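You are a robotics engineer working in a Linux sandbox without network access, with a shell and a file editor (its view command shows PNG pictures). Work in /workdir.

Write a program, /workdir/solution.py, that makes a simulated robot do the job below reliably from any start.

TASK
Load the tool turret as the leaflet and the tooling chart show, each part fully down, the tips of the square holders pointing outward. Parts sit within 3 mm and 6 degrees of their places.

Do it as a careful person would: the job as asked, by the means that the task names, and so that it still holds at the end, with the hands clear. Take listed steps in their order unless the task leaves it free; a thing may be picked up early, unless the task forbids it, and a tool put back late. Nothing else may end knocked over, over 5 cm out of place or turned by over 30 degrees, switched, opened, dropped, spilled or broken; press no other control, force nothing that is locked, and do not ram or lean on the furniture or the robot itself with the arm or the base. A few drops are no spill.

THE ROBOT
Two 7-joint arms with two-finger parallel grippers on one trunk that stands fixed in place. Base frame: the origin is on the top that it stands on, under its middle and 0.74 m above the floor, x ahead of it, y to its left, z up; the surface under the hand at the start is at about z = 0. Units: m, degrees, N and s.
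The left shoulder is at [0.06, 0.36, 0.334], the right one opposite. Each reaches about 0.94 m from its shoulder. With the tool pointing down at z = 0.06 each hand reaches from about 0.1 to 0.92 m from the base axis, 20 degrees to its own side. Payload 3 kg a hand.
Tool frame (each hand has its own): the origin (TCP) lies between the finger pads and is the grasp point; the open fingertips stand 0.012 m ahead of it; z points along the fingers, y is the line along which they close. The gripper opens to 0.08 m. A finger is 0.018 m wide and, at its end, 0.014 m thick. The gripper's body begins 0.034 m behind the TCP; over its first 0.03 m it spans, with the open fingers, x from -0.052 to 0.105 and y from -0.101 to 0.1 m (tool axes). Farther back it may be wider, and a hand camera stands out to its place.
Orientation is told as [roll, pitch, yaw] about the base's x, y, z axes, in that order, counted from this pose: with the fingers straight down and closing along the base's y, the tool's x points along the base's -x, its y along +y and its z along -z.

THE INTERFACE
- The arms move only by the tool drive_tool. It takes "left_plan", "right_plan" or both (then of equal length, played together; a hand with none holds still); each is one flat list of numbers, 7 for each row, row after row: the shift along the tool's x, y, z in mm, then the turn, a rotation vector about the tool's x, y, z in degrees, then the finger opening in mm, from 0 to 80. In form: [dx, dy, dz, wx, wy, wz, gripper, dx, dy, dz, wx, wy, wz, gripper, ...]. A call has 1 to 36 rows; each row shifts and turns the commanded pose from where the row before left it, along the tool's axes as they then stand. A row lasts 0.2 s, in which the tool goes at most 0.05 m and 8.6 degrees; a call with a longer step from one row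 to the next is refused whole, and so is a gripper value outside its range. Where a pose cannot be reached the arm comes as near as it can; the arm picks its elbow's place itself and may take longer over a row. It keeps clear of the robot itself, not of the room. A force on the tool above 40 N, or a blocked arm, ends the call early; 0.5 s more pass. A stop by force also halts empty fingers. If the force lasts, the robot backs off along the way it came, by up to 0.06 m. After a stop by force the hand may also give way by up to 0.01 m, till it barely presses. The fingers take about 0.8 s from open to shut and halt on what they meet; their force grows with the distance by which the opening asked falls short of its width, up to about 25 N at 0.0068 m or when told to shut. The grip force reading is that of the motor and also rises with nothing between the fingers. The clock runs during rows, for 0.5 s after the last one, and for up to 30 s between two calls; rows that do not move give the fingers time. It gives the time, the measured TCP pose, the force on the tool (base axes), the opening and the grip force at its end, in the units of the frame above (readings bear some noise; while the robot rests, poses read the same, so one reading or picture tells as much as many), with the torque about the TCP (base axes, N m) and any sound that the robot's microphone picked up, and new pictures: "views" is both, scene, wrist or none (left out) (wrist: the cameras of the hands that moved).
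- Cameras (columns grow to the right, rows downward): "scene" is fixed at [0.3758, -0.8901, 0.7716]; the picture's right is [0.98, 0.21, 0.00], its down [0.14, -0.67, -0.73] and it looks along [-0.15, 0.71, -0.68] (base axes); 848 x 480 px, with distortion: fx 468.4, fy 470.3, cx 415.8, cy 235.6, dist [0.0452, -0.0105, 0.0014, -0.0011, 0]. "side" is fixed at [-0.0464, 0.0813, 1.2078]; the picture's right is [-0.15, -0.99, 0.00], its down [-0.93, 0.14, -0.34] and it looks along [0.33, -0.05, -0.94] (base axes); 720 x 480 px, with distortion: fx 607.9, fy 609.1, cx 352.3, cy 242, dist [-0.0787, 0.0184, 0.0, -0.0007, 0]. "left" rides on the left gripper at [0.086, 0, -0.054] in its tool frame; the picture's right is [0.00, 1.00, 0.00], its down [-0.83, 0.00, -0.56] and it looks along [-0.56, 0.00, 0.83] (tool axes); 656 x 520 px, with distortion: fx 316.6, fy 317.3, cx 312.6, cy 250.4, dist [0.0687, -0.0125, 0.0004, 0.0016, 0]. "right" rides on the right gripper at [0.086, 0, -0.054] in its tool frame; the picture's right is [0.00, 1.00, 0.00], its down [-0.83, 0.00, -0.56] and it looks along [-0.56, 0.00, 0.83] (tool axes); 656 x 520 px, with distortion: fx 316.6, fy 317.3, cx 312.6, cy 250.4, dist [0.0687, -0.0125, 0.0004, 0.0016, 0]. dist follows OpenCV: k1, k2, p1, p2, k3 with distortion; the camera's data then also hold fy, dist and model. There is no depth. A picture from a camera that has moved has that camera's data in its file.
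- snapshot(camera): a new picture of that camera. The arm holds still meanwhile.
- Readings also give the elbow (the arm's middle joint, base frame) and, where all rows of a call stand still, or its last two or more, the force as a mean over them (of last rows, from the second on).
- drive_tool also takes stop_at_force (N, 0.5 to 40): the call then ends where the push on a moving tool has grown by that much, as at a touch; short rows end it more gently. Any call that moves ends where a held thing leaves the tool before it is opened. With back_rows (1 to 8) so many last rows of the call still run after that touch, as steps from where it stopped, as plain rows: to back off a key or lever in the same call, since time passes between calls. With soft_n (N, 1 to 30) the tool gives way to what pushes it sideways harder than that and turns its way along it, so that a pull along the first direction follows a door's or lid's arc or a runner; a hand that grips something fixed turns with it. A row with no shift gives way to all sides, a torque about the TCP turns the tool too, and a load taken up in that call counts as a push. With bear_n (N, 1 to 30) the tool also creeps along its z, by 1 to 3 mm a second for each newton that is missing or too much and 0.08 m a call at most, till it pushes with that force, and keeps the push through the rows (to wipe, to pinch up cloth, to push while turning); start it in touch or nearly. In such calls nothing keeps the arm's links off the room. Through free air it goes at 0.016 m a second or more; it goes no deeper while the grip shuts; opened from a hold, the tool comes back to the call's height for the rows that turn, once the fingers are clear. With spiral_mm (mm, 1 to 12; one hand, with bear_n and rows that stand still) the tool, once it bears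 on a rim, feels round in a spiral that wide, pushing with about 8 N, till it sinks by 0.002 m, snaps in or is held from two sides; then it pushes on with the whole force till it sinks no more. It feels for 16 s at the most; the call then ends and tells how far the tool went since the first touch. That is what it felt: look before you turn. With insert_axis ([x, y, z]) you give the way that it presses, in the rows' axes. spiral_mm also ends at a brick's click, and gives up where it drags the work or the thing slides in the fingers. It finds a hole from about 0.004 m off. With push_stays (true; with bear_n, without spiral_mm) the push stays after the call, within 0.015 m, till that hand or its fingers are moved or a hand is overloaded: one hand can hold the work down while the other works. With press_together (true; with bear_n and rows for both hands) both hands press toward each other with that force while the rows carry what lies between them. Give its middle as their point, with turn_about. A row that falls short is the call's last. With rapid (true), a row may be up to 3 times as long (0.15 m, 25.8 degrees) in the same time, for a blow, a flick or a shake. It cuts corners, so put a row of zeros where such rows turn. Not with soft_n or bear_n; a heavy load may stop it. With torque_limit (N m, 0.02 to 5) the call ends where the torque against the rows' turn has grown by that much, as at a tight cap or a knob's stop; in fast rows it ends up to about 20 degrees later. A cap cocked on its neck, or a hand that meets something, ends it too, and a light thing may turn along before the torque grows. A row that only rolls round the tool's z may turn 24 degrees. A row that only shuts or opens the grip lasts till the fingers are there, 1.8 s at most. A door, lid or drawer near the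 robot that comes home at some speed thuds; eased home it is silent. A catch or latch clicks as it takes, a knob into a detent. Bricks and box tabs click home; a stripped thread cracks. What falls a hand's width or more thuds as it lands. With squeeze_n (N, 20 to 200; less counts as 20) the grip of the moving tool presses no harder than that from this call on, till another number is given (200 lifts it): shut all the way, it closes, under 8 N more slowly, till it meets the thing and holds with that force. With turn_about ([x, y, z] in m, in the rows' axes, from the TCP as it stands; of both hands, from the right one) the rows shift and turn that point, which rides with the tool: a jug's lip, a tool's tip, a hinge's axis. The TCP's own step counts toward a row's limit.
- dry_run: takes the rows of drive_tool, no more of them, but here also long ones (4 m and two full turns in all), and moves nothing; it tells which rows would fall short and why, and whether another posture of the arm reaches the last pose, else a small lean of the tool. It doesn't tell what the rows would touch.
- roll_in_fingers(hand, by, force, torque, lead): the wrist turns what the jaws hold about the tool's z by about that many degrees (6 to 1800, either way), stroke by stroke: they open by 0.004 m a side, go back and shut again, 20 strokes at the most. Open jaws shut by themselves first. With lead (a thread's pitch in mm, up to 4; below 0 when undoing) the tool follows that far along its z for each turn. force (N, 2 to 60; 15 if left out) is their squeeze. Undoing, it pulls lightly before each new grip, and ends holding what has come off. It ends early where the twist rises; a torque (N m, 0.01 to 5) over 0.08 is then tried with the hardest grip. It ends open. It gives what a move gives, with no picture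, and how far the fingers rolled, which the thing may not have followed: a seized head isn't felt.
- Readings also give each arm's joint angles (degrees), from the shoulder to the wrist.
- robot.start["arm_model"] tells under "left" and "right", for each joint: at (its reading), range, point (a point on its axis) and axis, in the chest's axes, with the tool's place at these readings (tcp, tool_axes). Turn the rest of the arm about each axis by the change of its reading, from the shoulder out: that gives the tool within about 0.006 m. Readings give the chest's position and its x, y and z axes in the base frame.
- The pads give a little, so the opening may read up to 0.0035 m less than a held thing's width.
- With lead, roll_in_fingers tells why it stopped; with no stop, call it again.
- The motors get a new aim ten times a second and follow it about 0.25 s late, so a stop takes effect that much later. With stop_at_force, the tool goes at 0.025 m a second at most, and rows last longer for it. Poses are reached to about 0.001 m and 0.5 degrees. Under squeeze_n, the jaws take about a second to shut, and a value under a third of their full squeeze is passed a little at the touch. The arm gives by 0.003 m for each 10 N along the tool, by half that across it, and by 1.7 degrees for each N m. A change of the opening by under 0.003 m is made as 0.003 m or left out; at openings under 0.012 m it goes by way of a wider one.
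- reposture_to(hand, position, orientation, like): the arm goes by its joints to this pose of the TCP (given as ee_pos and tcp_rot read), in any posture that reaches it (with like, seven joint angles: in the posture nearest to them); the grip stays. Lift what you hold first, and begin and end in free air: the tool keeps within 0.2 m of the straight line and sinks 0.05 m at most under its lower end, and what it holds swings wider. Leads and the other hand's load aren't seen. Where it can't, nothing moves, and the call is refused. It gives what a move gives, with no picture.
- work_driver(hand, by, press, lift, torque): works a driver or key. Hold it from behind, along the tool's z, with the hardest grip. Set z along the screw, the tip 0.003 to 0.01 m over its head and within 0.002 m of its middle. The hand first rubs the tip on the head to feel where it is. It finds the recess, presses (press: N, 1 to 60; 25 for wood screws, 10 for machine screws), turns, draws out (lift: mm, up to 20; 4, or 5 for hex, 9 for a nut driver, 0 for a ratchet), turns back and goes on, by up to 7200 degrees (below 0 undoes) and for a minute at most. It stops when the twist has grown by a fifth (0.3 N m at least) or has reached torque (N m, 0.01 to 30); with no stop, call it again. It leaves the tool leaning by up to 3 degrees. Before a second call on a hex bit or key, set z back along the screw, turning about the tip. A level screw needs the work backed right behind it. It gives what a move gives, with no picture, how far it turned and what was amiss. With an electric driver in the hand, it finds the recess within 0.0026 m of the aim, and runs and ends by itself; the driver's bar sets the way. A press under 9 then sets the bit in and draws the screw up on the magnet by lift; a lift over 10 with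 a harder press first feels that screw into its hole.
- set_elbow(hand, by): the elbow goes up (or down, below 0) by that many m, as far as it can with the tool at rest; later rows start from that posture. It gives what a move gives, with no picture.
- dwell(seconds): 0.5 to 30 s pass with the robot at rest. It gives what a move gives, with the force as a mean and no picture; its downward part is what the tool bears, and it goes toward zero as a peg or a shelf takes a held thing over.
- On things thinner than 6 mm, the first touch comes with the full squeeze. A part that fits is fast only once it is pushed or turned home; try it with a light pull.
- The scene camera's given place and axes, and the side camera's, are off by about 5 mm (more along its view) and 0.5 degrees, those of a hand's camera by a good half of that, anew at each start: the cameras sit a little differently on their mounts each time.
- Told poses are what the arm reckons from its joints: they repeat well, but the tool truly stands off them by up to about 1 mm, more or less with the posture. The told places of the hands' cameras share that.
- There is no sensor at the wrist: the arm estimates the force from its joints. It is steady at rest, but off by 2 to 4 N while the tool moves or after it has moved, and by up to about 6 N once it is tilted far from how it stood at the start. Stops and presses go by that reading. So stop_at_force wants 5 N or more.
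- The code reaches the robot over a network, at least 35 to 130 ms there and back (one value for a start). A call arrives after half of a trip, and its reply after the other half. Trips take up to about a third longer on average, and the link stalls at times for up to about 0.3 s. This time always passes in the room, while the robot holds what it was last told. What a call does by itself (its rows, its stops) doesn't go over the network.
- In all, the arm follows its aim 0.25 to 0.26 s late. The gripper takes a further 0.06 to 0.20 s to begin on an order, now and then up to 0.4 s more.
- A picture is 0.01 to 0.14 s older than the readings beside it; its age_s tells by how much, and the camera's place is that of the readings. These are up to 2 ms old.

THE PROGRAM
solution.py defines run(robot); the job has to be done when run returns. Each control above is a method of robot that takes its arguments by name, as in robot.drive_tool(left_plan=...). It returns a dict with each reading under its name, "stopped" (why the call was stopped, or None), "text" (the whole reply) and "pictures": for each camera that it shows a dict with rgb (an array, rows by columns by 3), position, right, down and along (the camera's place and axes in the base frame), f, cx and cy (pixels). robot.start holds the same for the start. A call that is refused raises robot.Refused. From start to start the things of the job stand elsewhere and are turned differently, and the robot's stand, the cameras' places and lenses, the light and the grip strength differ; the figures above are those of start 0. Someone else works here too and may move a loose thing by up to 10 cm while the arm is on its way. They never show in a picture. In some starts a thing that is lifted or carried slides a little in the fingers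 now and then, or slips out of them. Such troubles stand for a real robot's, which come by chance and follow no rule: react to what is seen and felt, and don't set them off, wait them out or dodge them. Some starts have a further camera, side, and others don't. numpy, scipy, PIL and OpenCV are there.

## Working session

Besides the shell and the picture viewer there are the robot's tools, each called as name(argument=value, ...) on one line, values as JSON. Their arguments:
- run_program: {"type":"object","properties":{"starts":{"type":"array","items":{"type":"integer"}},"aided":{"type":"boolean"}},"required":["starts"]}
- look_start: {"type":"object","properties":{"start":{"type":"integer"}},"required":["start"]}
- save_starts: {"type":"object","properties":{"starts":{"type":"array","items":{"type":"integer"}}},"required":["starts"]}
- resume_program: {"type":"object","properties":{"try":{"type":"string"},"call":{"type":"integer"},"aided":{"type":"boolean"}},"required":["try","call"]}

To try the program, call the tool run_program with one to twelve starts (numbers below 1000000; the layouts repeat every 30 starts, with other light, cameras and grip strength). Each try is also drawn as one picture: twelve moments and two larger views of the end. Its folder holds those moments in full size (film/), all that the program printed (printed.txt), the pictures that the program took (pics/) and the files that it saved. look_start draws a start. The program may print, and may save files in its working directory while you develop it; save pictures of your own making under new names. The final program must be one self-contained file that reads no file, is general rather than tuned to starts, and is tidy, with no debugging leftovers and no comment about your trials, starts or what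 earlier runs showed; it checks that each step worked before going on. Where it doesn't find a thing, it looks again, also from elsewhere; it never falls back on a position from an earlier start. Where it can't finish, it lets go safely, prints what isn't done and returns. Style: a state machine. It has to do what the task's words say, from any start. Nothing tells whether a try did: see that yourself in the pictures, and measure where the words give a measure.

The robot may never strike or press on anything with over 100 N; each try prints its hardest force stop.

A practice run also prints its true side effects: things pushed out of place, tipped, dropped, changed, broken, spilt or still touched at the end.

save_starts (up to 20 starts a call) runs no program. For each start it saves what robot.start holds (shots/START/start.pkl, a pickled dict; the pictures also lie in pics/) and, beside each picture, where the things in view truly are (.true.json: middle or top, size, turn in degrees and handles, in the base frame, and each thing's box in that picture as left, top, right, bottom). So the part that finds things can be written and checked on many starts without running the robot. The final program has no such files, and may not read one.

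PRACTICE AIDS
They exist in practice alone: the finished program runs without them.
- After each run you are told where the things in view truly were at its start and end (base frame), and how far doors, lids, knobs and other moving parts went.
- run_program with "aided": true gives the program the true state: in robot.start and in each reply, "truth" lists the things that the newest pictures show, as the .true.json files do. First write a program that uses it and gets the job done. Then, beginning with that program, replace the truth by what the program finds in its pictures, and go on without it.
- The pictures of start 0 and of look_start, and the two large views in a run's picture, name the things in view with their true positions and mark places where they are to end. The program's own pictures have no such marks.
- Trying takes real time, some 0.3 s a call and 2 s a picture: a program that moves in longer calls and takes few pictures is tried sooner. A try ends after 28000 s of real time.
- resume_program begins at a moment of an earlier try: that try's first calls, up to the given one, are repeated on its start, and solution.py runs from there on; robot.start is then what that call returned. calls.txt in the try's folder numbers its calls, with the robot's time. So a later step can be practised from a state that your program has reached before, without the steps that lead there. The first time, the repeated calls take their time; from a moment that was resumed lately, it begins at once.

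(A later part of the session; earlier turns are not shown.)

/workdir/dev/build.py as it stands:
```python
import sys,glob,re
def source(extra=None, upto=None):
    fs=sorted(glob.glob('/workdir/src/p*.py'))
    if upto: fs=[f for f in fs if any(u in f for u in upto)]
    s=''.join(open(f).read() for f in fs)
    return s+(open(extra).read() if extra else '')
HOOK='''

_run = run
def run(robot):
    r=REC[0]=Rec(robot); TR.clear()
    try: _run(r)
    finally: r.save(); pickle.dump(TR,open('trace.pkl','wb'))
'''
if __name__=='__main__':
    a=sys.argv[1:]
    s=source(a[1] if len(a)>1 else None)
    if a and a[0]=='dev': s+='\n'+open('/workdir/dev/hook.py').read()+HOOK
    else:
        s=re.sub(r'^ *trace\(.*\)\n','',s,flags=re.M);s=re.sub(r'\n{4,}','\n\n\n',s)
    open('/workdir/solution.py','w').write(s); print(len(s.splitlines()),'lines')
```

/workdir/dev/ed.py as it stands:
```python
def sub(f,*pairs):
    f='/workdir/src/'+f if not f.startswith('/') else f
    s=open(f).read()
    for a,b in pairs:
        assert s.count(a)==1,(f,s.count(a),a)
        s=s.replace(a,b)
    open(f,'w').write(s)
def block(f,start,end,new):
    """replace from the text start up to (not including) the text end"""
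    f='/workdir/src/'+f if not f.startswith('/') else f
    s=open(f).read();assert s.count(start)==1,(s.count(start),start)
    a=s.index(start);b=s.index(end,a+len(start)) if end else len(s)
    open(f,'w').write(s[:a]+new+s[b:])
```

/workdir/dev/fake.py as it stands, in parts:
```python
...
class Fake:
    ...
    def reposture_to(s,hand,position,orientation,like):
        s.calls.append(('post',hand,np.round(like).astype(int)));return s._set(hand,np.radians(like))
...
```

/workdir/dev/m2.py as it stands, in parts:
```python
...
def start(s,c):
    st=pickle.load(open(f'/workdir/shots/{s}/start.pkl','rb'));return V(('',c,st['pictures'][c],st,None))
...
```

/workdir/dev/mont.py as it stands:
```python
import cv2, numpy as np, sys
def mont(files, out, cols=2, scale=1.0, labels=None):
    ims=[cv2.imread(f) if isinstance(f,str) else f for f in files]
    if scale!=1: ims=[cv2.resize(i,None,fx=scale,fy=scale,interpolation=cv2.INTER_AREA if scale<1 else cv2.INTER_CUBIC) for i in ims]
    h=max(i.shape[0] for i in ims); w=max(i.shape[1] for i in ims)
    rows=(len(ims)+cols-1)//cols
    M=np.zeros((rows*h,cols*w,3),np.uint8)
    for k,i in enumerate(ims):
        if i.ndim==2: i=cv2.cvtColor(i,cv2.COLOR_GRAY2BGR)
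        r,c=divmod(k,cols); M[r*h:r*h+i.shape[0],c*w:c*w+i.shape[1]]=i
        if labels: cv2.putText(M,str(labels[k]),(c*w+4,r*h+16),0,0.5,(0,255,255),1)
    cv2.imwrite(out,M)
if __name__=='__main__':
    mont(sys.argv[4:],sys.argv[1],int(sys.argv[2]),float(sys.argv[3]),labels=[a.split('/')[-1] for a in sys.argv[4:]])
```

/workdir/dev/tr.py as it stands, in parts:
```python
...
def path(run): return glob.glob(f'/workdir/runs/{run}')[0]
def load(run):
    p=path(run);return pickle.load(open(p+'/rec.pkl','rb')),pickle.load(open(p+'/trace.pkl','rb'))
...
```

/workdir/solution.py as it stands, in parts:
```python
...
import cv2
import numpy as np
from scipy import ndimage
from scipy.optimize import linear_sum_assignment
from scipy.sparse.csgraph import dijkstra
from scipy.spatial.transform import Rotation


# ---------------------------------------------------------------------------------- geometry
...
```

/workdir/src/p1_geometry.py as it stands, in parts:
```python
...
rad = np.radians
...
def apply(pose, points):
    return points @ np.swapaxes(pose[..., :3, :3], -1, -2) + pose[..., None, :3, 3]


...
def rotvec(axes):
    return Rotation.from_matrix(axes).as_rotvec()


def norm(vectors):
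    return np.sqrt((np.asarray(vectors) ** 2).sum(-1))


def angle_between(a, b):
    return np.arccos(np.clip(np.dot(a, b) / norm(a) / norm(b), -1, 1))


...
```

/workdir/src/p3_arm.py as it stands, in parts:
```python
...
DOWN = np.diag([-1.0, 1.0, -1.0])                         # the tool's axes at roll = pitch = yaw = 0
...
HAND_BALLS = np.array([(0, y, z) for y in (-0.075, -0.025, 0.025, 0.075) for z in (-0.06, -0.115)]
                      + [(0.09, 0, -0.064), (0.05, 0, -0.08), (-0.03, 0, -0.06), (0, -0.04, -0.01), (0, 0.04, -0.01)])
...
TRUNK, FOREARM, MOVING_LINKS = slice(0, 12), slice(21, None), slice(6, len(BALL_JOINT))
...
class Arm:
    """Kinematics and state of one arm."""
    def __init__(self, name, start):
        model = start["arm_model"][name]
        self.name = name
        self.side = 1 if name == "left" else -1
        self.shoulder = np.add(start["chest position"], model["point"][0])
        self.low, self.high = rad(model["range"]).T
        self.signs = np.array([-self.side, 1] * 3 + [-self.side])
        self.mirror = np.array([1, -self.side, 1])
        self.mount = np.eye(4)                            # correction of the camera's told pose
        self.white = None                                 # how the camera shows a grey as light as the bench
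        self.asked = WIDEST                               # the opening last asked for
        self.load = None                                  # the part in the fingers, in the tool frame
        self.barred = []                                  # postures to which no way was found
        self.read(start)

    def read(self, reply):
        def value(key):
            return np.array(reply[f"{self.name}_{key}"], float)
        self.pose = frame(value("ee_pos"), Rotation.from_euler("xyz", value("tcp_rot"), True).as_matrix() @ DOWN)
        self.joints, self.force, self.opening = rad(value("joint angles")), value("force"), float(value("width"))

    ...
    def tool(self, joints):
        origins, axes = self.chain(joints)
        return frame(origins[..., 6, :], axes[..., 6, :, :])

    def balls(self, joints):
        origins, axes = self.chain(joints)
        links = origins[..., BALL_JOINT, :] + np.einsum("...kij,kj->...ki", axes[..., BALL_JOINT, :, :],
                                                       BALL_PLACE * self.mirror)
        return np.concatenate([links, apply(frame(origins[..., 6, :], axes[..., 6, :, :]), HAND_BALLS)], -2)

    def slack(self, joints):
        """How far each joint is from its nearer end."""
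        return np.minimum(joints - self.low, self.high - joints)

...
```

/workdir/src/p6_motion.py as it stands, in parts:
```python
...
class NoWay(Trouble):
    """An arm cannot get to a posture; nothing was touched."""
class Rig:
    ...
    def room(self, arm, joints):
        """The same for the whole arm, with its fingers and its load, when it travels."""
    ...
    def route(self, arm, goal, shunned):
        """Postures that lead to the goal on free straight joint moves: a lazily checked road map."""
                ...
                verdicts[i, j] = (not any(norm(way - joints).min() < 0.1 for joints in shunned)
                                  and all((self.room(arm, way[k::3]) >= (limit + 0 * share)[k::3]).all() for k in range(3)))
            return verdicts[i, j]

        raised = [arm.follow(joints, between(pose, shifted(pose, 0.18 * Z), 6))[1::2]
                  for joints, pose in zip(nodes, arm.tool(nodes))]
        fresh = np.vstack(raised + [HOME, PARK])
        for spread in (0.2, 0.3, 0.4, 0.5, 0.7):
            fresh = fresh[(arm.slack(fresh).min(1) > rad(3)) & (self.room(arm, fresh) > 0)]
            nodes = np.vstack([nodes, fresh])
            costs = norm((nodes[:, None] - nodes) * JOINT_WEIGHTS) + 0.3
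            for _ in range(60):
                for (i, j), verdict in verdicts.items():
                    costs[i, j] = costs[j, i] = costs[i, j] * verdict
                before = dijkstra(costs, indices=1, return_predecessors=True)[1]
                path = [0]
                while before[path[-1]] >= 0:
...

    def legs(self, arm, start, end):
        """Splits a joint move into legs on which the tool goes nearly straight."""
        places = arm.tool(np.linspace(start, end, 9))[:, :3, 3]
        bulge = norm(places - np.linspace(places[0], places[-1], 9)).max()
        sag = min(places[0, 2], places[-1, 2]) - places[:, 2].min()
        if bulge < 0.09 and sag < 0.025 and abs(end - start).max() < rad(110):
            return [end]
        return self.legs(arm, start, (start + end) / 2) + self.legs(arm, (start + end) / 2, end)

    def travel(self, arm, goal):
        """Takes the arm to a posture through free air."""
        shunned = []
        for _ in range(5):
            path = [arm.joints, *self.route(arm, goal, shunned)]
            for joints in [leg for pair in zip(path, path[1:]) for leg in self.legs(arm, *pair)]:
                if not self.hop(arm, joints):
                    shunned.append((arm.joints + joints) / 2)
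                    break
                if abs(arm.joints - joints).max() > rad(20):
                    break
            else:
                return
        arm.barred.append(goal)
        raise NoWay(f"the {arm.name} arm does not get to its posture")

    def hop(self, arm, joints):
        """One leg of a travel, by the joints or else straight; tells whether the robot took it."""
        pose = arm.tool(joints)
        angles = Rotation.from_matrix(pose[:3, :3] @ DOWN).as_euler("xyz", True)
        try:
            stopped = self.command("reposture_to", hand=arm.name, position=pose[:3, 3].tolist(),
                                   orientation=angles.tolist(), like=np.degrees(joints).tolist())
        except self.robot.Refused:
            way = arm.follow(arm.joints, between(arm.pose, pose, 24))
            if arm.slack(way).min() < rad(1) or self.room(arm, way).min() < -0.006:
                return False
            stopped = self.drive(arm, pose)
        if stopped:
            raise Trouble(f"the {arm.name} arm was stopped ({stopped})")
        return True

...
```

run_program(starts=[102], aided=true)

```text
start 102: the program ran to its end; ended at 36 s after 16 calls; force stops 0; side effects: none; picture: runs/019_start102/film.png
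truly, at the start (base frame, m): round tool holder middle [0.215, -0.132, 0.034], turned 29.0 degrees; round tool holder middle [0.413, -0.08, 0.034], turned -59.0 degrees; round tool holder middle [0.153, -0.496, 0.034], turned 101.0 degrees; round tool holder middle [0.462, -0.515, 0.034], turned 116.0 degrees; square tool holder middle [0.547, 0.135, 0.033], turned 54.0 degrees; square tool holder middle [0.264, -0.736, 0.033], turned 155.0 degrees; blanking stopper middle [0.409, 0.044, 0.022], turned 109.0 degrees; blanking stopper middle [0.339, -0.341, 0.022], turned -88.0 degrees; reducing sleeve middle [0.324, 0.297, 0.019], turned -88.0 degrees; reducing sleeve middle [0.215, -0.641, 0.019], turned -3.0 degrees; twist drill middle [0.378, 0.228, 0.062], turned -90.0 degrees; reamer middle [0.358, -0.599, 0.049], turned -81.0 degrees; boring bar middle [0.433, 0.228, 0.05], turned -90.0 degrees; stock stop middle [0.41, -0.349, 0.034], turned -149.0 degrees; leaflet middle [0.579, -0.184, 0.133], turned -84.0 degrees; holder stand middle [0.295, -0.475, 0.019], turned -90.0 degrees
truly, at the end (base frame, m): round tool holder middle [0.215, -0.132, 0.034], turned 29.0 degrees; round tool holder middle [0.413, -0.08, 0.034], turned -59.0 degrees; round tool holder middle [0.153, -0.496, 0.034], turned 101.0 degrees; round tool holder middle [0.462, -0.515, 0.034], turned 116.0 degrees; square tool holder middle [0.547, 0.135, 0.033], turned 54.0 degrees; square tool holder middle [0.264, -0.736, 0.033], turned 155.0 degrees; blanking stopper middle [0.409, 0.044, 0.022], turned 109.0 degrees; blanking stopper middle [0.339, -0.341, 0.022], turned -88.0 degrees; reducing sleeve middle [0.324, 0.297, 0.019], turned -88.0 degrees; reducing sleeve middle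 [0.215, -0.641, 0.019], turned -3.0 degrees; twist drill middle [0.378, 0.228, 0.062], turned -90.0 degrees; reamer middle [0.358, -0.599, 0.049], turned -81.0 degrees; boring bar middle [0.433, 0.228, 0.05], turned -90.0 degrees; stock stop middle [0.41, -0.349, 0.034], turned -149.0 degrees; tool stand middle [0.378, 0.228, 0.016], turned -90.0 degrees; holder stand middle [0.295, -0.475, 0.019], turned -90.0 degrees
up t 2.5 [-0.2  0.   0.1 -0.1  0.3  0.1 -0.4] None []
A start t 2.8 [ 4.2  0.  -4.3  0.1  0.4 -0.1 -0.3] None []
A full t 2.3 [ 1.7  0.  -1.8  0.   0.6  0.8 -0.3] None []
A start t 2.3 [ 1.2  0.1 -1.2 -0.2 -0.2  0.1  0.1] None []
A full t 2.4 [ 1.7  0.  -1.7 -0.1  0.4  0.6 -0.1] None []
A back t 2.1 [-0.7  0.   0.8 -0.2 -0.5  0.4  0.3] None []
A half t 2.3 [ 2.6 -0.1 -2.5 -0.1  0.8  0.3 -0.1] None []
A half t 2.2 [ 1.7  0.1 -1.7 -0.2  0.4  0.9 -0.2] None []
A back t 3.0 [ 0.6  0.  -0.6 -0.1 -0.1  0.3 -0.1] None []
B start t 3.5 [-23.2   0.2  23.3   0.   -0.3   0.    0.2] None []
B half t 1.9 [ 0.8 -0.  -0.9 -0.1  0.2  0.2 -0.1] None []
B half t 2.2 [-0.   0.   0.1  0.  -0.2  0.1  0.1] None []
B half t 1.5 [ 1.4  0.1 -1.4 -0.3  0.2  0.4 -0.2] None []
B half t 1.6 [ 7.6 -0.1 -7.7  0.   0.3  0.  -0.1] None []
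C full t 2.2 [-0.5 -0.1  0.5  0.2  0.2 -0.2 -0.1] None []
C again t 0.8 [-0.4 -0.1  0.5  0.1 -0.  -0.2 -0.2] None []
```

```bash
cd /workdir; cat > /tmp/mk.py <<'EOF'
import sys
open('/workdir/solution.py','w').write('''
import numpy as np
def run(robot):
    print(robot.start["clock"], robot.start["left_joint angles"])
    r = robot.reposture_to(**{'hand': 'left', 'position': [0.5391543417139598, 0.3418640034840962, 0.13179166507350454], 'orientation': [1.3850643885541562e-05, 74.99999177401676, 89.99998814158782], 'like': [-22.155321297591165, 29.193037251104496, 2.2174097140843587, 124.49393245350505, 64.93420657264303, 84.3082305723164, 25.097756116915473]})
    print(r["text"])
''')
EOF
python /tmp/mk.py
```

```text
(no output)
```

resume_program(try="018_start102", call=274, aided=true)

```text
start 102: the program ran to its end; ended at 481 s after 1 calls; force stops 0; side effects: turret square is still touched; picture: runs/020_start102/film.png
truly, at the start (base frame, m): round tool holder middle [0.215, -0.132, 0.034], turned 29.0 degrees; round tool holder middle [0.413, -0.08, 0.034], turned -59.0 degrees; round tool holder middle [0.153, -0.496, 0.034], turned 101.0 degrees; round tool holder middle [0.462, -0.515, 0.034], turned 116.0 degrees; square tool holder middle [0.547, 0.135, 0.033], turned 54.0 degrees; square tool holder middle [0.264, -0.736, 0.033], turned 155.0 degrees; blanking stopper middle [0.409, 0.044, 0.022], turned 109.0 degrees; blanking stopper middle [0.339, -0.341, 0.022], turned -88.0 degrees; reducing sleeve middle [0.324, 0.297, 0.019], turned -88.0 degrees; reducing sleeve middle [0.215, -0.641, 0.019], turned -3.0 degrees; twist drill middle [0.378, 0.228, 0.062], turned -90.0 degrees; reamer middle [0.358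, -0.599, 0.049], turned -81.0 degrees; boring bar middle [0.433, 0.228, 0.05], turned -90.0 degrees; stock stop middle [0.41, -0.349, 0.034], turned -149.0 degrees; leaflet middle [0.579, -0.184, 0.133], turned -84.0 degrees; holder stand middle [0.295, -0.475, 0.019], turned -90.0 degrees
truly, at the end (base frame, m): round tool holder middle [0.215, -0.132, 0.034], turned 29.0 degrees; round tool holder middle [0.541, 0.14, 0.034], turned -35.0 degrees; round tool holder middle [0.153, -0.496, 0.034], turned 101.0 degrees; round tool holder middle [0.462, -0.515, 0.034], turned 116.0 degrees; square tool holder middle [0.607, 0.227, 0.194], turned -61.0 degrees; square tool holder middle [0.242, -0.2, 0.057], turned -180.0 degrees; blanking stopper middle [0.28, -0.139, 0.058], turned 6.0 degrees; blanking stopper middle [0.34, -0.286, 0.058], turned -78.0 degrees; reducing sleeve middle [0.324, 0.297, 0.019], turned -88.0 degrees; reducing sleeve middle [0.215, -0.641, 0.019], turned -3.0 degrees; twist drill middle [0.378, 0.228, 0.062], turned -90.0 degrees; reamer middle [0.358, -0.599, 0.049], turned -81.0 degrees; boring bar middle [0.433, 0.228, 0.05], turned -90.0 degrees; stock stop middle [0.41, -0.349, 0.034], turned -149.0 degrees; tool stand middle [0.378, 0.228, 0.016], turned -90.0 degrees; holder stand middle [0.295, 0.075, 0.019], turned -90.0 degrees
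478.6 [-5.2, 0.7, 35.0, 106.2, 5.1, 41.5, -29.7]
clock: 481.3
left_ee_pos: [0.6025, 0.2341, 0.2284]
left_tcp_rot: [8.1, 30.8, 33.7]
left_force: [2.4, -0.8, -5.7]
left_wrist_torque: [0.11, 0.31, 0.11]
left_width: 0.0398
left_finger_force: 43.0
left_joint angles: [-4.0, 25.6, 14.3, 98.0, 8.4, 85.5, 39.1]
left_elbow: [0.27, 0.3551, 0.584]
right_ee_pos: [0.2276, -0.7165, 0.4224]
right_tcp_rot: [-0.1, 0.0, -52.0]
right_force: [-2.1, -0.9, -0.2]
right_wrist_torque: [-0.09, -0.13, 0.1]
right_width: 0.0536
right_finger_force: 0.1
right_joint angles: [-64.9, -29.9, 0.1, 134.9, -0.1, 75.0, -12.8]
right_elbow: [0.0239, -0.282, 0.6489]
the left wrist leant on something, up to 61 N
chest position: [0.0, 0.0, 0.3342]
chest axes: [[1.0, 0.0002, 0.0002], [-0.0002, 1.0, 0.0001], [-0.0002, -0.0001, 1.0]]
hardest press of base, trunk or arm so far: 42 N
stops so far: 1
stopped (left hand): the arm was blocked; the commanded pose is now the measured one
```

```bash
cd /workdir; cat > dev/x_rp.py <<'EOF'

def run(robot):
    st = dict(robot.start); st["arm_model"] = MODEL
    arm = Arm("left", st)
    q0 = rad([-5.2, 0.7, 35, 106.2, 5.1, 41.5, -29.7]); q1 = rad([-22.16, 29.19, 2.22, 124.49, 64.93, 84.31, 25.1])
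    clock = [st["clock"]]
    def go(q, tag):
        pose = arm.tool(q); a = Rotation.from_matrix(pose[:3, :3] @ DOWN).as_euler("xyz", True)
        try: r = robot.reposture_to(hand="left", position=pose[:3, 3].tolist(), orientation=a.tolist(), like=np.degrees(q).tolist())
        except robot.Refused as e: print(tag, "refused", e); return
        arm.read(r); print(tag, "t %.1f" % (r["clock"] - clock[0]), np.degrees(arm.joints - q).round(1), r["stopped"], [l for l in r["text"].split("\n") if "leant" in l]); clock[0] = r["clock"]
    off = rad([70, 0, 0, 0, 0, 0, 0]) * -1
    for s in (0.5, 1, 0.5, 0, 0.7, 0.35, 0, 0.85, 0.4, 0): go(q0 + s * (q1 - q0), f"B {s}")
    for k in range(2):
        go(q0 + off, "A start"); go(q1 + off, "A full")
    go(q0 + off, "A back")
    go(q0 + rad([0, -10, 0, 0, 0, 0, 0]), "B pre")
    go(q0, "B start")
    go(q1, "C full")
EOF
python - <<'EOF'
import pickle
L=pickle.load(open('/workdir/runs/018_start102/rec.pkl','rb'))
open('/workdir/dev/x_rp.py','a').write('\nMODEL = '+repr(L[0][2]['arm_model'])+'\n')
EOF
python dev/build.py final dev/x_rp.py
```

```text
2022 lines
```

resume_program(try="018_start102", call=274, aided=true)

```text
start 102: the program ran to its end; ended at 524 s after 18 calls; force stops 0; side effects: turret square is still touched; picture: runs/021_start102/film.png
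truly, at the start (base frame, m): round tool holder middle [0.215, -0.132, 0.034], turned 29.0 degrees; round tool holder middle [0.413, -0.08, 0.034], turned -59.0 degrees; round tool holder middle [0.153, -0.496, 0.034], turned 101.0 degrees; round tool holder middle [0.462, -0.515, 0.034], turned 116.0 degrees; square tool holder middle [0.547, 0.135, 0.033], turned 54.0 degrees; square tool holder middle [0.264, -0.736, 0.033], turned 155.0 degrees; blanking stopper middle [0.409, 0.044, 0.022], turned 109.0 degrees; blanking stopper middle [0.339, -0.341, 0.022], turned -88.0 degrees; reducing sleeve middle [0.324, 0.297, 0.019], turned -88.0 degrees; reducing sleeve middle [0.215, -0.641, 0.019], turned -3.0 degrees; twist drill middle [0.378, 0.228, 0.062], turned -90.0 degrees; reamer middle [0.358, -0.599, 0.049], turned -81.0 degrees; boring bar middle [0.433, 0.228, 0.05], turned -90.0 degrees; stock stop middle [0.41, -0.349, 0.034], turned -149.0 degrees; leaflet middle [0.579, -0.184, 0.133], turned -84.0 degrees; holder stand middle [0.295, -0.475, 0.019], turned -90.0 degrees
truly, at the end (base frame, m): round tool holder middle [0.215, -0.132, 0.034], turned 29.0 degrees; round tool holder middle [0.541, 0.14, 0.034], turned -35.0 degrees; round tool holder middle [0.153, -0.496, 0.034], turned 101.0 degrees; round tool holder middle [0.462, -0.515, 0.034], turned 116.0 degrees; square tool holder middle [0.623, 0.236, 0.202], turned -63.0 degrees; square tool holder middle [0.242, -0.2, 0.057], turned -180.0 degrees; blanking stopper middle [0.28, -0.139, 0.058], turned 6.0 degrees; blanking stopper middle [0.34, -0.286, 0.058], turned -78.0 degrees; reducing sleeve middle [0.324, 0.297, 0.019], turned -88.0 degrees; reducing sleeve middle [0.215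, -0.641, 0.019], turned -3.0 degrees; twist drill middle [0.378, 0.228, 0.062], turned -90.0 degrees; reamer middle [0.358, -0.599, 0.049], turned -81.0 degrees; boring bar middle [0.433, 0.228, 0.05], turned -90.0 degrees; stock stop middle [0.41, -0.349, 0.034], turned -149.0 degrees; tool stand middle [0.378, 0.228, 0.016], turned -90.0 degrees; holder stand middle [0.295, 0.075, 0.019], turned -90.0 degrees
B 0.5 t 1.9 [-1.1 -0.   1.2  0.2 -0.  -0.3  0.2] None []
B 1 t 1.6 [-0.4  0.1  0.6 -0.1 -0.1 -0.2 -0.2] None []
B 0.5 t 1.7 [ 1.2 -0.1 -1.2 -0.   0.2 -0.   0.1] None []
B 0 t 1.9 [ 8.4  0.1 -8.4 -0.3 -0.2  0.4  0.1] None []
B 0.7 t 2.6 [-1.2  0.2  1.3 -0.  -0.6 -0.4  0.1] None []
B 0.35 t 1.4 [ 3.5 -0.2 -3.7 -0.1  1.2  0.4 -0.9] None []
B 0 t 1.5 [ 8.2  0.  -8.3 -0.1  0.4  0.  -0.2] None []
B 0.85 t 3.2 [ 0.1  0.2 -0.  -0.3 -0.3  0.2  0.1] None []
B 0.4 t 1.6 [ 2.3  0.2 -2.6 -0.5  0.6  0.7 -0.3] None []
B 0 t 1.6 [ 7.9  0.  -7.9  0.   0.1 -0.1 -0.1] None []
A start t 3.0 [ 45.1   0.  -45.4  -0.3   0.9   0.6  -0.4] None []
A full t 3.7 [ 2.   0.  -2.  -0.2  0.5  0.8 -0.5] None []
A start t 4.0 [ 7.8  0.1 -7.9 -0.3  0.2  0.5 -0.2] None []
A full t 3.9 [ 1.5 -0.1 -1.4  0.   0.6  0.3 -0.1] None []
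A back t 4.1 [ 5.7  0.1 -5.7 -0.1 -0.2  0.   0.3] None []
B pre t 3.3 [-0.9 -0.1  0.7 -0.2 -0.2  0.4  0.3] None []
B start t 1.1 [-0.3 -0.1  0.2  0.1  0.1 -0.2 -0.2] None []
C full t 3.3 [ 18.6  -3.8  12.  -26.8 -58.7   0.8  12.5] stopped (left hand): the arm was blocked (hand on something outside); the commanded pose is now the measured one ['the left wrist leant on something, up to 86 N']
```

```bash
cd /workdir; export OMP_NUM_THREADS=1 OPENBLAS_NUM_THREADS=1; cat > /tmp/a.py <<'EOF'
import sys,re;sys.path.insert(0,'/workdir/dev')
from lk import *
O=pickle.load(open('/tmp/rp.pkl','rb'))
L,T=TRM.load('018_start102');arms={h:Arm(h,L[0][2]) for h in('left','right')}
o=[o for o in O if o[0]=='018_start102' and o[1]==275][0];a=arms['left']
for q in (o[5],o[4]+rad([18.6,-3.8,12,-26.8,-58.7,0.8,12.5])):
  P=a.tool(q);W=a.tool(np.linspace(o[3],o[4],21));u0,u1=W[0,2,:3],W[-1,2,:3];ax=np.cross(u0,u1);ax/=norm(ax)
  for s in range(9,15):
    u=Rotation.from_rotvec(ax*angle_between(u0,u1)*s/20).apply(u0);uj=W[s,2,:3];c=np.cross(u,uj);Rc=W[s,:3,:3]@Rotation.from_rotvec(c/norm(c)*angle_between(u,uj)).as_matrix()
    print(s/20,'pos',round(norm(W[s,:3,3]-P[:3,3]),3),'up',np.degrees(angle_between(u,P[2,:3])).round(1),'full',np.degrees(norm(rotvec(Rc@P[:3,:3].T))).round(1))
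B=[]
for o in O:
    if o[5] is not None and float(re.search(o[2]+r'_finger_force: ([-\d.]+)',o[7]).group(1))>5:
        U=arms[o[2]].tool(np.linspace(o[3],o[4],9))[:,2,:3];M=np.linspace(U[0],U[-1],9);B.append(np.degrees(norm(U-M/norm(M)[:,None]).max()))
print(len(B),np.percentile(B,[25,50,75,90,97,99,100]))
EOF
python /tmp/a.py
```

```text
0.45 pos 0.047 up 13.5 full 25.1
0.5 pos 0.023 up 8.3 full 14.1
0.55 pos 0.009 up 3.0 full 3.6
0.6 pos 0.026 up 2.3 full 7.7
0.65 pos 0.045 up 7.6 full 17.9
0.7 pos 0.064 up 12.8 full 27.7
0.45 pos 0.045 up 11.7 full 21.8
0.5 pos 0.021 up 6.4 full 10.9
0.55 pos 0.004 up 1.3 full 1.5
0.6 pos 0.025 up 4.1 full 10.8
0.65 pos 0.045 up 9.4 full 21.1
0.7 pos 0.064 up 14.6 full 30.9
718 [ 0.18  0.96  2.81  6.4  11.98 14.72 39.17]
```

```bash
cd /workdir; export OMP_NUM_THREADS=1 OPENBLAS_NUM_THREADS=1; python - <<'EOF'
import sys;sys.path.insert(0,'dev')
from ed import *
block('p6_motion.py','    def legs(self','    def hop(','''    def legs(self, arm, start, end):
        """Splits a joint move into legs on which the tool goes nearly straight.

        The robot tilts a load the shortest way, whatever the joints would do; so that way has to be theirs, too.
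        """
        tools = arm.tool(np.linspace(start, end, 9))
        straight = np.linspace(tools[0], tools[-1], 9)
        bulge = norm((tools - straight)[:, :3, 3]).max()
        sag = straight[:, 2, 3].min() - tools[:, 2, 3].min()
        sway = angle_between(tools[4, 2, :3], straight[4, 2, :3]) if arm.load else 0
        if bulge < 0.09 and sag < 0.025 and sway < rad(2.5) and abs(end - start).max() < rad(110):
            return [end]
        return self.legs(arm, start, (start + end) / 2) + self.legs(arm, (start + end) / 2, end)

    def travel(self, arm, goal):
        """Takes the arm to a posture through free air."""
        shunned = []
        for _ in range(7):
            path = [arm.joints, *self.route(arm, goal, shunned)]
            for joints in [leg for pair in zip(path, path[1:]) for leg in self.legs(arm, *pair)]:
                if not self.hop(arm, joints):
                    shunned.append((arm.joints + joints) / 2)
                    break
                if abs(arm.joints - joints).max() > rad(12):
                    break
            errors = norm(arm.balls(arm.joints) - arm.balls(goal))
            if errors[MOVING_LINKS].max() < 0.06 and errors[-len(HAND_BALLS):].max() < 0.01:
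                return
        arm.barred.append(goal)
        raise NoWay(f"the {arm.name} arm does not get to its posture")

''')
sub('p6_motion.py',("fresh = fresh[(arm.slack(fresh).min(1) > rad(3)) & (self.room(arm, fresh) > 0)]","fresh = fresh[(arm.slack(fresh).min(1) > rad(3)) & (abs(fresh[:, 1]) > rad(4)) & (self.room(arm, fresh) > 0)]"))
EOF
python dev/tr.py 018_start102 455 700 | cut -c1-170 | head -70
```

```text
481 == PLAN round holder [541. 140.  34.] tilt 0 left lean 0 cost 1.5 job 4 q [  6  16  18 132  -9  33 -46]
490 grip 0.039 0.0385
492 measure [0.4  0.96 0.54] d [-0.1 -0.1  0.1] rot 0.0 err[-0.1 -0.4  0.3] tilt 0.1/0
496 measure [0.49 0.95 0.54] d [-0.3 -0.1 -0.1] rot 0.0 err[ 0.1 -0.8 -0.3] tilt 0.2/0
499 measure [0.48 0.97 0.56] d [ 0.2 -0.2  0.3] rot 0.0 err[-0.1 -0.5 -1. ] tilt 0.2/0
501 lower short -0.3 [ 0.3 -0.3  0.8] 
504 == PLAN round holder [ 152. -497.   34.] tilt 0 right lean 45 cost 4.4 job 7 q [-45 -11 -14 167   0  68   3]
516 grip 0.039 0.039
519 --DROPPED cpu 185 real 898
521 --REVIEW cpu 185 real 899
557 == PLAN round holder [ 181. -439.   20.] tilt 90 right lean 21 cost 9.5 job 7 q [ 32   8 -20 165 149 -25  29]
565 grip 0.039 0.0385
567 measure [0.55 0.92 0.52] d [-0.6  0.6  1.1] rot 0.0 err[-0.8  0.8  0.5] tilt 89.9/90
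623 measure [0.54 0.74 0.42] d [-0.5 -0.6 -0. ] rot 0.0 err[-0.9 -0.3 -0.8] tilt 0.3/1
626 measure [0.53 0.74 0.44] d [-0.2 -0.2  0. ] rot 0.0 err[-0.4 -0.6 -0.6] tilt 0.4/1
628 lower short -0.3 [-3.7  2.3 -2.1] the force on the to
631 == PLAN round holder [ 160. -738.   34.] tilt 0 right lean 15 cost 1.7 job 5 q [-72   3  -3 147   0  45  -1]
638 grip 0.039 0.0387
640 measure [0.58 0.9  0.47] d [-0.6  0.  -0.1] rot 0.0 err[-0.7  1.1  0. ] tilt 0.0/0
643 --DROPPED cpu 202 real 1034
645 --REVIEW cpu 202 real 1035
651 == PLAN round holder [ 168. -721.   34.] tilt 0 right lean 15 cost 1.7 job 5 q [-68   1  -4 150  -4  44  -8]
654 confirm round holder [-0.98  0.    0.  ] moved [0. 0. 0.] err[ 58.6 -54.9   3. ] tilt 0.0/58
654 confirm round holder [-0.98  0.    0.  ] moved [0. 0. 0.] err[ 58.6 -54.9   3. ] tilt 0.0/58
655 --REVIEW cpu 204 real 1047
661 confirm round holder [-0.99  0.    0.  ] moved [0. 0. 0.] err[ 53.6 -49.9  14. ] tilt 0.0/90
661 == PLAN round holder [ 114. -670.   20.] tilt 90 right lean 30 cost 6.0 job 7 q [ -70    5   -2  150  -17   53 -195]
669 grip 0.039 0.0385
671 measure [0.17 0.69 0.46] d [ 0.5  0.5 -0. ] rot 0.0 err[-0.3  1.8  0.3] tilt 90.1/90
675 measure [0.2  0.98 0.47] d [-0.7 -0.3 -0. ] rot 0.0 err[-0.8 -0.7 -1.3] tilt 0.1/0
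678 measure [0.16 0.98 0.46] d [ 0.1 -0.1  0. ] rot 0.0 err[-0.7 -0.9 -2.7] tilt 0.4/1
680 lower short -2.1 [-1.3 -1.4 -1.6]  the force on the t
683 == PLAN round holder [109. -32.  34.] tilt 180 left lean 75 cost 7.2 job None q [ 45  18   9 144  68  79  19]
693 grip 0.02 0.0192
695 measure [0.57 0.76 0.38] d [ 2.6 -0.8 -0.7] rot 0.0 err[ 2.8 -0.3  0.4] tilt 179.8/180
695 measure [0.82 0.9  0.45] d [-0.7 -0.3  6.6] rot 8.2 err[ 2.1 -0.6  6.9] tilt 171.9/180
699 measure [0.36 0.68 0.29] d [ 0.9 -0.1 -0.1] rot 0.0 err[-0.1  1.4 10.9] tilt 90.5/107
699 measure [0.82 0.92 0.39] d [ 2.3 -4.5 -8.6] rot 12.4 err[ 2.2 -3.1  2.3] tilt 102.4/107
calls 1105 cpu 290 real 1743
```

```bash
cd /workdir; export OMP_NUM_THREADS=1 OPENBLAS_NUM_THREADS=1; python dev/tr.py 018_start102 700 860 | cut -c1-170 | head -50;  python dev/lk.py 018_start102 689 692 695 699 702 | tail -3
```

```text
702 measure [-0.05  0.46  0.3 ] d [-1.3 -0.  -0.4] rot 0.0 err[-5.5 11.5 26.1] tilt 89.7/140
702 measure [0.24 0.75 0.28] d [ 1.1  7.6 -4.1] rot 19.4 err[-4.4 19.1 22. ] tilt 108.4/140
705 lower short 43.7 [ 2.2  0.5 -1.2] he force on the too
707 measure [-0.06  0.42  0.33] d [-0.4  0.1  0.2] rot 0.0 err[-6.6 13.8 26.8] tilt 90.1/142
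707 measure [0.66 0.81 0.4 ] d [  5.7 -20.3 -21.3] rot 8.4 err[-0.8 -6.5  5.5] tilt 98.2/142
709 measure [-0.02  0.52  0.29] d [ 0.1 -0.  -0. ] rot 0.0 err[-6.5 14.5 27.3] tilt 90.1/144
709 measure [0.57 0.79 0.32] d [  5.7 -22.1 -21.2] rot 8.2 err[-0.9 -7.6  6.1] tilt 98.0/144
712 measure [-0.11  0.43  0.29] d [0.1 0.  0.2] rot 0.0 err[-5.9 14.7 27.4] tilt 90.1/144
712 measure [0.23 0.76 0.28] d [ 1.5 11.3 -5.4] rot 21.6 err[-4.5 26.1 22. ] tilt 110.9/144
715 lower short 45.4 [ 1.6 -0.3 -3.2] he force on the too
717 measure [-0.11  0.37  0.32] d [ 0.  -0.1 -0.5] rot 0.0 err[-6.8 13.7 27.5] tilt 89.7/143
717 measure [0.64 0.81 0.43] d [  5.5 -22.4 -20.8] rot 8.5 err[-1.3 -8.6  6.7] tilt 97.9/143
719 measure [-0.1   0.44  0.3 ] d [-0.2  0.1  0.4] rot 0.0 err[-6.8 14.7 27.5] tilt 90.0/145
719 measure [0.2  0.74 0.28] d [ 1.3  9.7 -4.6] rot 19.5 err[-5.6 24.4 22.9] tilt 108.7/145
722 measure [-0.13  0.41  0.29] d [0.3 0.1 0.3] rot 0.0 err[-6.2 14.6 27.9] tilt 89.9/145
722 measure [0.17 0.71 0.27] d [ 1.1  8.7 -4.2] rot 19.6 err[-5.1 23.3 23.7] tilt 108.8/145
725 lower short 45.9 [ 2.4  0.6 -3.1] he force on the too
727 measure [-0.06  0.42  0.3 ] d [-0.1 -0.1 -0.5] rot 0.0 err[-6.3 14.1 27.5] tilt 90.4/144
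727 measure [0.65 0.82 0.35] d [  6.1 -20.1 -22.4] rot 6.7 err[-0.2 -6.   5. ] tilt 96.9/144
729 measure [-0.09  0.45  0.29] d [0.1 0.  0.1] rot 0.0 err[-7.  14.1 27.2] tilt 90.2/145
729 measure [0.59 0.8  0.32] d [  5.4 -24.1 -20.1] rot 8.2 err[ -1.6 -10.    7.1] tilt 98.1/145
732 measure [-0.14  0.42  0.2 ] d [1.  0.2 0.9] rot 0.0 err[-5.6 14.5 29.1] tilt 89.7/145
732 measure [0.09 0.61 0.19] d [  0.5 -17.5  -2.1] rot 21.3 err[-5.1 -3.  26.9] tilt 110.2/145
735 lower short 45.6 [ 1.3 -0.3 -3.2] he force on the too
737 measure [-0.05  0.43  0.32] d [-0.3  0.   0. ] rot 0.0 err[-6.8 14.5 27.8] tilt 90.1/145
737 measure [0.66 0.82 0.36] d [  6.2 -20.6 -22.7] rot 6.6 err[-0.6 -6.1  5.1] tilt 96.4/145
739 measure [-0.12  0.45  0.19] d [1.  0.2 1. ] rot 0.0 err[-5.8 15.  28.3] tilt 90.1/146
739 measure [0.16 0.69 0.2 ] d [ 0.8 -4.4 -2.8] rot 20.5 err[-5.1 10.6 25.4] tilt 109.8/146
742 measure [-0.1   0.45  0.28] d [-0.  -0.1 -0.2] rot 0.0 err[-6.8 15.4 27.3] tilt 89.9/146
742 measure [0.19 0.73 0.27] d [ 1.   7.9 -3.8] rot 19.5 err[-5.8 23.2 23.5] tilt 108.7/146
745 lower short 46.0 [ 1.9  0.5 -3.5] he force on the too
747 measure [-0.07  0.41  0.31] d [ 0.1 -0.  -0.1] rot 0.0 err[-6.8 15.5 27.9] tilt 90.3/145
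747 measure [0.57 0.86 0.27] d [ 10.  -16.2 -37.5] rot 38.0 err[ 3.2 -0.8 -9.6] tilt 53.8/145
749 measure [-0.06  0.47  0.27] d [0.  0.2 0.9] rot 0.0 err[-7.  15.1 28.4] tilt 89.8/146
749 measure [0.72 0.89 0.3 ] d [  5.5 -16.7 -20.6] rot 13.2 err[-1.5 -1.6  7.8] tilt 102.5/146
752 measure [-0.09  0.45  0.28] d [ 0.1 -0.2 -0.6] rot 0.0 err[-6.3 15.6 28. ] tilt 90.0/146
752 measure [0.23 0.72 0.23] d [ 1.5  3.3 -5.8] rot 25.2 err[-4.8 18.9 22.2] tilt 114.3/146
755 lower short 46.0 [ 2.1 -0.2 -4.2] he force on the too
757 measure [-0.1   0.38  0.32] d [-0.3 -0.  -0.1] rot 0.0 err[-6.4 15.6 27.9] tilt 90.0/145
757 measure [0.63 0.81 0.34] d [  6.2 -19.6 -23.5] rot 5.8 err[-0.2 -4.1  4.4] tilt 95.6/145
759 measure [-0.1   0.45  0.27] d [-0.3  0.1  0.3] rot 0.0 err[-7.1 15.  27.5] tilt 90.0/146
759 measure [0.26 0.74 0.24] d [ 1.8  5.  -6.7] rot 26.0 err[-5.3 20.  20.9] tilt 115.1/146
762 measure [-0.13  0.42  0.28] d [ 0.1 -0.1 -0.2] rot 0.0 err[-7.1 15.1 27.5] tilt 89.9/146
762 measure [0.19 0.74 0.28] d [ 1.1  7.8 -3.9] rot 19.4 err[-6.  22.9 23.6] tilt 108.6/146
765 lower short 46.2 [ 1.9 -0.4 -3.8] he force on the too
768 confirm round holder [-0.16  0.42  0.12] moved [ 2.  -3.8  0. ] err[ 5.4 40.7 -0.5] tilt 90.0/90
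768 --REVIEW cpu 227 real 1255
778 confirm round holder [-0.5   0.26  0.05] moved [-0.3 -0.9  0. ] err[ 8.9 44.1 -0.5] tilt 90.0/90
778 == PLAN round holder [ 151. -122.   20.] tilt 90 left lean 21 cost 4.4 job None q [  18   36   65  133  -66   61 -162]
790 grip 0.039 0.0385
```

```bash
cd /workdir; export OMP_NUM_THREADS=1 OPENBLAS_NUM_THREADS=1; python dev/tr.py 018_start104 150 460 -q | cut -c1-170 | head -60
```

```text
186 confirm square holder [-0.65  0.24  0.04] moved [ 0.7 -1.5  0. ] err[-24.6  36.  -13. ] tilt 90.0/0
186 == PLAN square holder [ 134. -131.   33.] tilt 0 left lean 15 cost 2.5 job 1 q [  53   12   25  139   20   30 -103]
207 lower short 0.0 [ 3.5  0.3 -2.4] the force on the to
210 == PLAN square holder [469. 298.  20.] tilt 90 left lean 45 cost 4.5 job None q [-13  17   4 138  44  60  26]
231 lower short 0.9 [ 1.4 -0.9 -2.3] 
234 == PLAN square holder [513. 434.  20.] tilt 90 left lean 30 cost 7.4 job None q [ 86  61 -74 144  53  37  60]
240 confirm square holder [0.19 0.5  0.39] moved [ 0.2 -1.2  0. ] err[-0.1 -0.5 -0. ] tilt 90.0/90
243 confirm square holder [-0.14  0.18  0.33] moved [-1.3  1.1  0. ] err[-0.8  0.8 -0. ] tilt 90.0/90
244 --REVIEW cpu 139 real 534
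252 == PLAN square holder [512. 433.  20.] tilt 90 left lean 15 cost 8.2 job None q [ 23   8 -28 148 -26  26 109]
258 confirm square holder [0.26 0.37 0.37] moved [-1.5  0.1  0. ] err[-1.1  0.5 -0. ] tilt 90.0/90
270 lower short -0.3 [-0.3 -1.2  3.3] 
273 == PLAN boring bar [315. 409.  50.] tilt 0 left lean 30 cost 2.3 job None q [-17 -11   3 161   8  60   7]
290 lower short 0.5 [-0.4 -0.5  2.4] he force on the too
293 == PLAN round holder [393. 104.  34.] tilt 0 left lean 15 cost 1.4 job None q [ 18   4  16 148  21  37  48]
312 lower short -0.0 [ 3.   0.5 -2.2] he force on the too
315 == PLAN round holder [152.  43.  34.] tilt 0 left lean 0 cost 4.2 job None q [ 75 -13  -1 169  -1  24  54]
334 lower short -0.1 [ 0.9  1.6 -3.4] he force on the too
337 == PLAN square holder [224. 441.  36.] tilt 0 left lean 45 cost 11.5 job 6 q [-47 -11  -1 166  17  68  11]
350 --DROPPED cpu 176 real 692
352 --REVIEW cpu 176 real 693
355 == PLAN square holder [201. 526.  20.] tilt 90 left lean 42 cost 15.5 job None q [-85  -4  11 166  18  59   7]
358 --NUDGE cpu 186 real 712
363 --REVIEW cpu 186 real 720
371 == PLAN square holder [266. 528.  20.] tilt 90 left lean 30 cost 6.3 job None q [-44  -8   2 164  17  53  13]
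387 lower short 0.5 [-0.3 -1.7 -3.6] the force on the to
390 == PLAN square holder [309. 574.  20.] tilt 90 left lean 0 cost 15.2 job None q [-38   3  -3 160   0  18 -54]
393 --NUDGE cpu 214 real 789
397 --REVIEW cpu 214 real 793
403 == PLAN square holder [298. 564.  20.] tilt 90 left lean 0 cost 15.2 job None q [-43   0   3 163   0  17 -57]
407 --NUDGE cpu 232 real 826
412 --REVIEW cpu 232 real 831
418 == PLAN square holder [285. 550.  20.] tilt 90 left lean 0 cost 15.2 job None q [-40  -2   4 167   1  16 -24]
421 --NUDGE cpu 249 real 865
425 --REVIEW cpu 249 real 869
431 == PLAN square holder [271. 547.  20.] tilt 90 left lean 0 cost 15.3 job None q [ -36   -5    2  170    1   15 -197]
437 --NUDGE cpu 270 real 912
441 --REVIEW cpu 270 real 916
448 == PLAN square holder [260. 544.  20.] tilt 90 left lean 20 cost 15.2 job None q [ -23    0  -10  158   -8   42 -188]
454 --NUDGE cpu 282 real 945
458 --REVIEW cpu 282 real 951
calls 1168 cpu 448 real 2055
```

```bash
cd /workdir; export OMP_NUM_THREADS=1 OPENBLAS_NUM_THREADS=1; python dev/tr.py 018_start104 1030 1400 | cut -c1-170 | head -40
```

```text
1063 == PLAN None
1063 --REVIEW cpu 417 real 1856
1103 == PLAN twist drill [110. -49.   6.] tilt 90 left lean 0 cost 16.8 job None q [ 55  13  23 147 -14  22  96]
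1110 --NUDGE cpu 426 real 1950
1114 --REVIEW cpu 426 real 1961
1125 == PLAN twist drill [142. -35.   6.] tilt 90 left lean 0 cost 16.6 job None q [ 59  10  18 150  -9  20 100]
1132 --NUDGE cpu 435 real 2001
1136 --REVIEW cpu 435 real 2006
1147 == PLAN None
1147 --GIVEUP cpu 445 real 2017
1147 --INSPECT cpu 445 real 2017
1165 --LET_GO cpu 448 real 2050
calls 1168 cpu 448 real 2055
```

```bash
cd /workdir; export OMP_NUM_THREADS=1 OPENBLAS_NUM_THREADS=1; cat dev/top.py | head -30; python dev/tr.py 018_start104 458 640 -q | cut -c1-170 | head -24; python dev/why3.py 018_start104 403 0.298 0.564
```

```text
from mc import *
from mont import mont
def top(sc,part,label='',half=0.2,px=320,tool=None):
    im=np.full((px,px,3),235,np.uint8);c=part.middle[:2]
    def uv(P): return np.c_[px/2-(P[:,1]-c[1])/half*px/2,px/2-(P[:,0]-c[0])/half*px/2].astype(np.int32)
    items=[(apply(t.pose,s.vertices),t,s in t.kind.guards) for t in sc.things for s in t.kind.solids+t.kind.guards]
    for P,t,g in sorted(items,key=lambda i:i[0][:,2].max()):
        h=cv2.convexHull(uv(P));z=P[:,2].max()
        if t.kind.name not in('prop',) and not g and z<0.5: cv2.fillConvexPoly(im,h,(0,0,255) if t is part else (0,150,0) if t.kind in PARTS else (int(max(220-z*1500,60)),)*3)
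        cv2.polylines(im,[h],True,(0,0,0))
    cv2.putText(im,label,(4,14),0,0.45,(200,0,0));cv2.rectangle(im,(0,0),(px-1,px-1),(0,0,0));return im
if __name__=='__main__':
    ims=[]
    for seed in map(int,sys.argv[1:]):
        rig,pl,part,job,g=sample(seed);ims.append(top(rig.scene,part,f'{seed} {part.kind.name} {np.round(part.middle[:2]*1000)}'))
    mont(ims,'/workdir/view/a.png',5)
458 --REVIEW cpu 282 real 951
464 == PLAN square holder [249. 541.  20.] tilt 90 left lean 15 cost 9.1 job None q [  7   7 -26 154 148 -23 -60]
468 confirm square holder [0.35 0.55 0.48] moved [ 1.5 -0.7  0. ] err[ 1.5 -0.5  0. ] tilt 90.0/90
471 confirm square holder [0.25 0.39 0.39] moved [-0.6  0.2  0. ] err[ 0.9 -0.2  0. ] tilt 90.0/90
498 lower short -0.2 [ 2.   0.2 -2.9] the force on the to
501 == PLAN square holder [200. 448.  36.] tilt 0 left lean 45 cost 8.6 job 6 q [ -43  -11   -6  166   17   68 -169]
522 lower short 0.2 [0.9 0.9 3.2] 
525 == PLAN None
525 --REVIEW cpu 308 real 1045
561 == PLAN None
561 --REVIEW cpu 316 real 1109
598 == PLAN None
598 --GIVEUP cpu 324 real 1164
598 == PLAN round holder [ 431. -432.   34.] tilt 0 right lean 15 cost 2.1 job 2 q [-16   0   5 150   2  45   5]
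615 lower short 0.4 [ 4.  -0.6 -0.3] 
618 == PLAN round holder [ 205. -160.   34.] tilt 0 left lean 0 cost 1.6 job 4 q [ 52  18  22 129 -12  34 -53]
635 --DROPPED cpu 328 real 1229
637 --REVIEW cpu 328 real 1230
calls 1168 cpu 448 real 2055
round holder [400.11 520.35  34.1 ] [0. 0. 1.] [('tool stand', array([264., 426.,  16.])), ('twist drill', array([264., 425.,  62.])), ('boring bar', array([521., 480.,  46.])), ('round holder', array([459., 379.,  34.]))] effort 1.0228079555137712/workdir/dev/why3.py:3: RuntimeWarning: invalid value encountered in arccos
  def deg(t): return round(np.degrees(np.arccos(-t[2,2])))
Traceback (most recent call last):
  File "/workdir/dev/why3.py", line 31, in <module>
    why(rig,pl,min(rig.scene.all(*PARTS),key=lambda p:norm(p.middle[:2]-xy)))
    ~~~^^^^^^^^^^^^^^^^^^^^^^^^^^^^^^^^^^^^^^^^^^^^^^^^^^^^^^^^^^^^^^^^^^^^^^
  File "/workdir/dev/why3.py", line 24, in why
    rows.append((a.name,deg(t),round(f*1000,1),round(bg[0]*1000,1),bg[1],round(rm[k]*1000,1),round(sl[k]),round(sw[k],2),g.width,np.round(np.degrees(q[k]))))
                        ~~~^^^
  File "/workdir/dev/why3.py", line 3, in deg
    def deg(t): return round(np.degrees(np.arccos(-t[2,2])))
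                       ~~~~~^^^^^^^^^^^^^^^^^^^^^^^^^^^^^^^^
ValueError: cannot convert float NaN to integer
```

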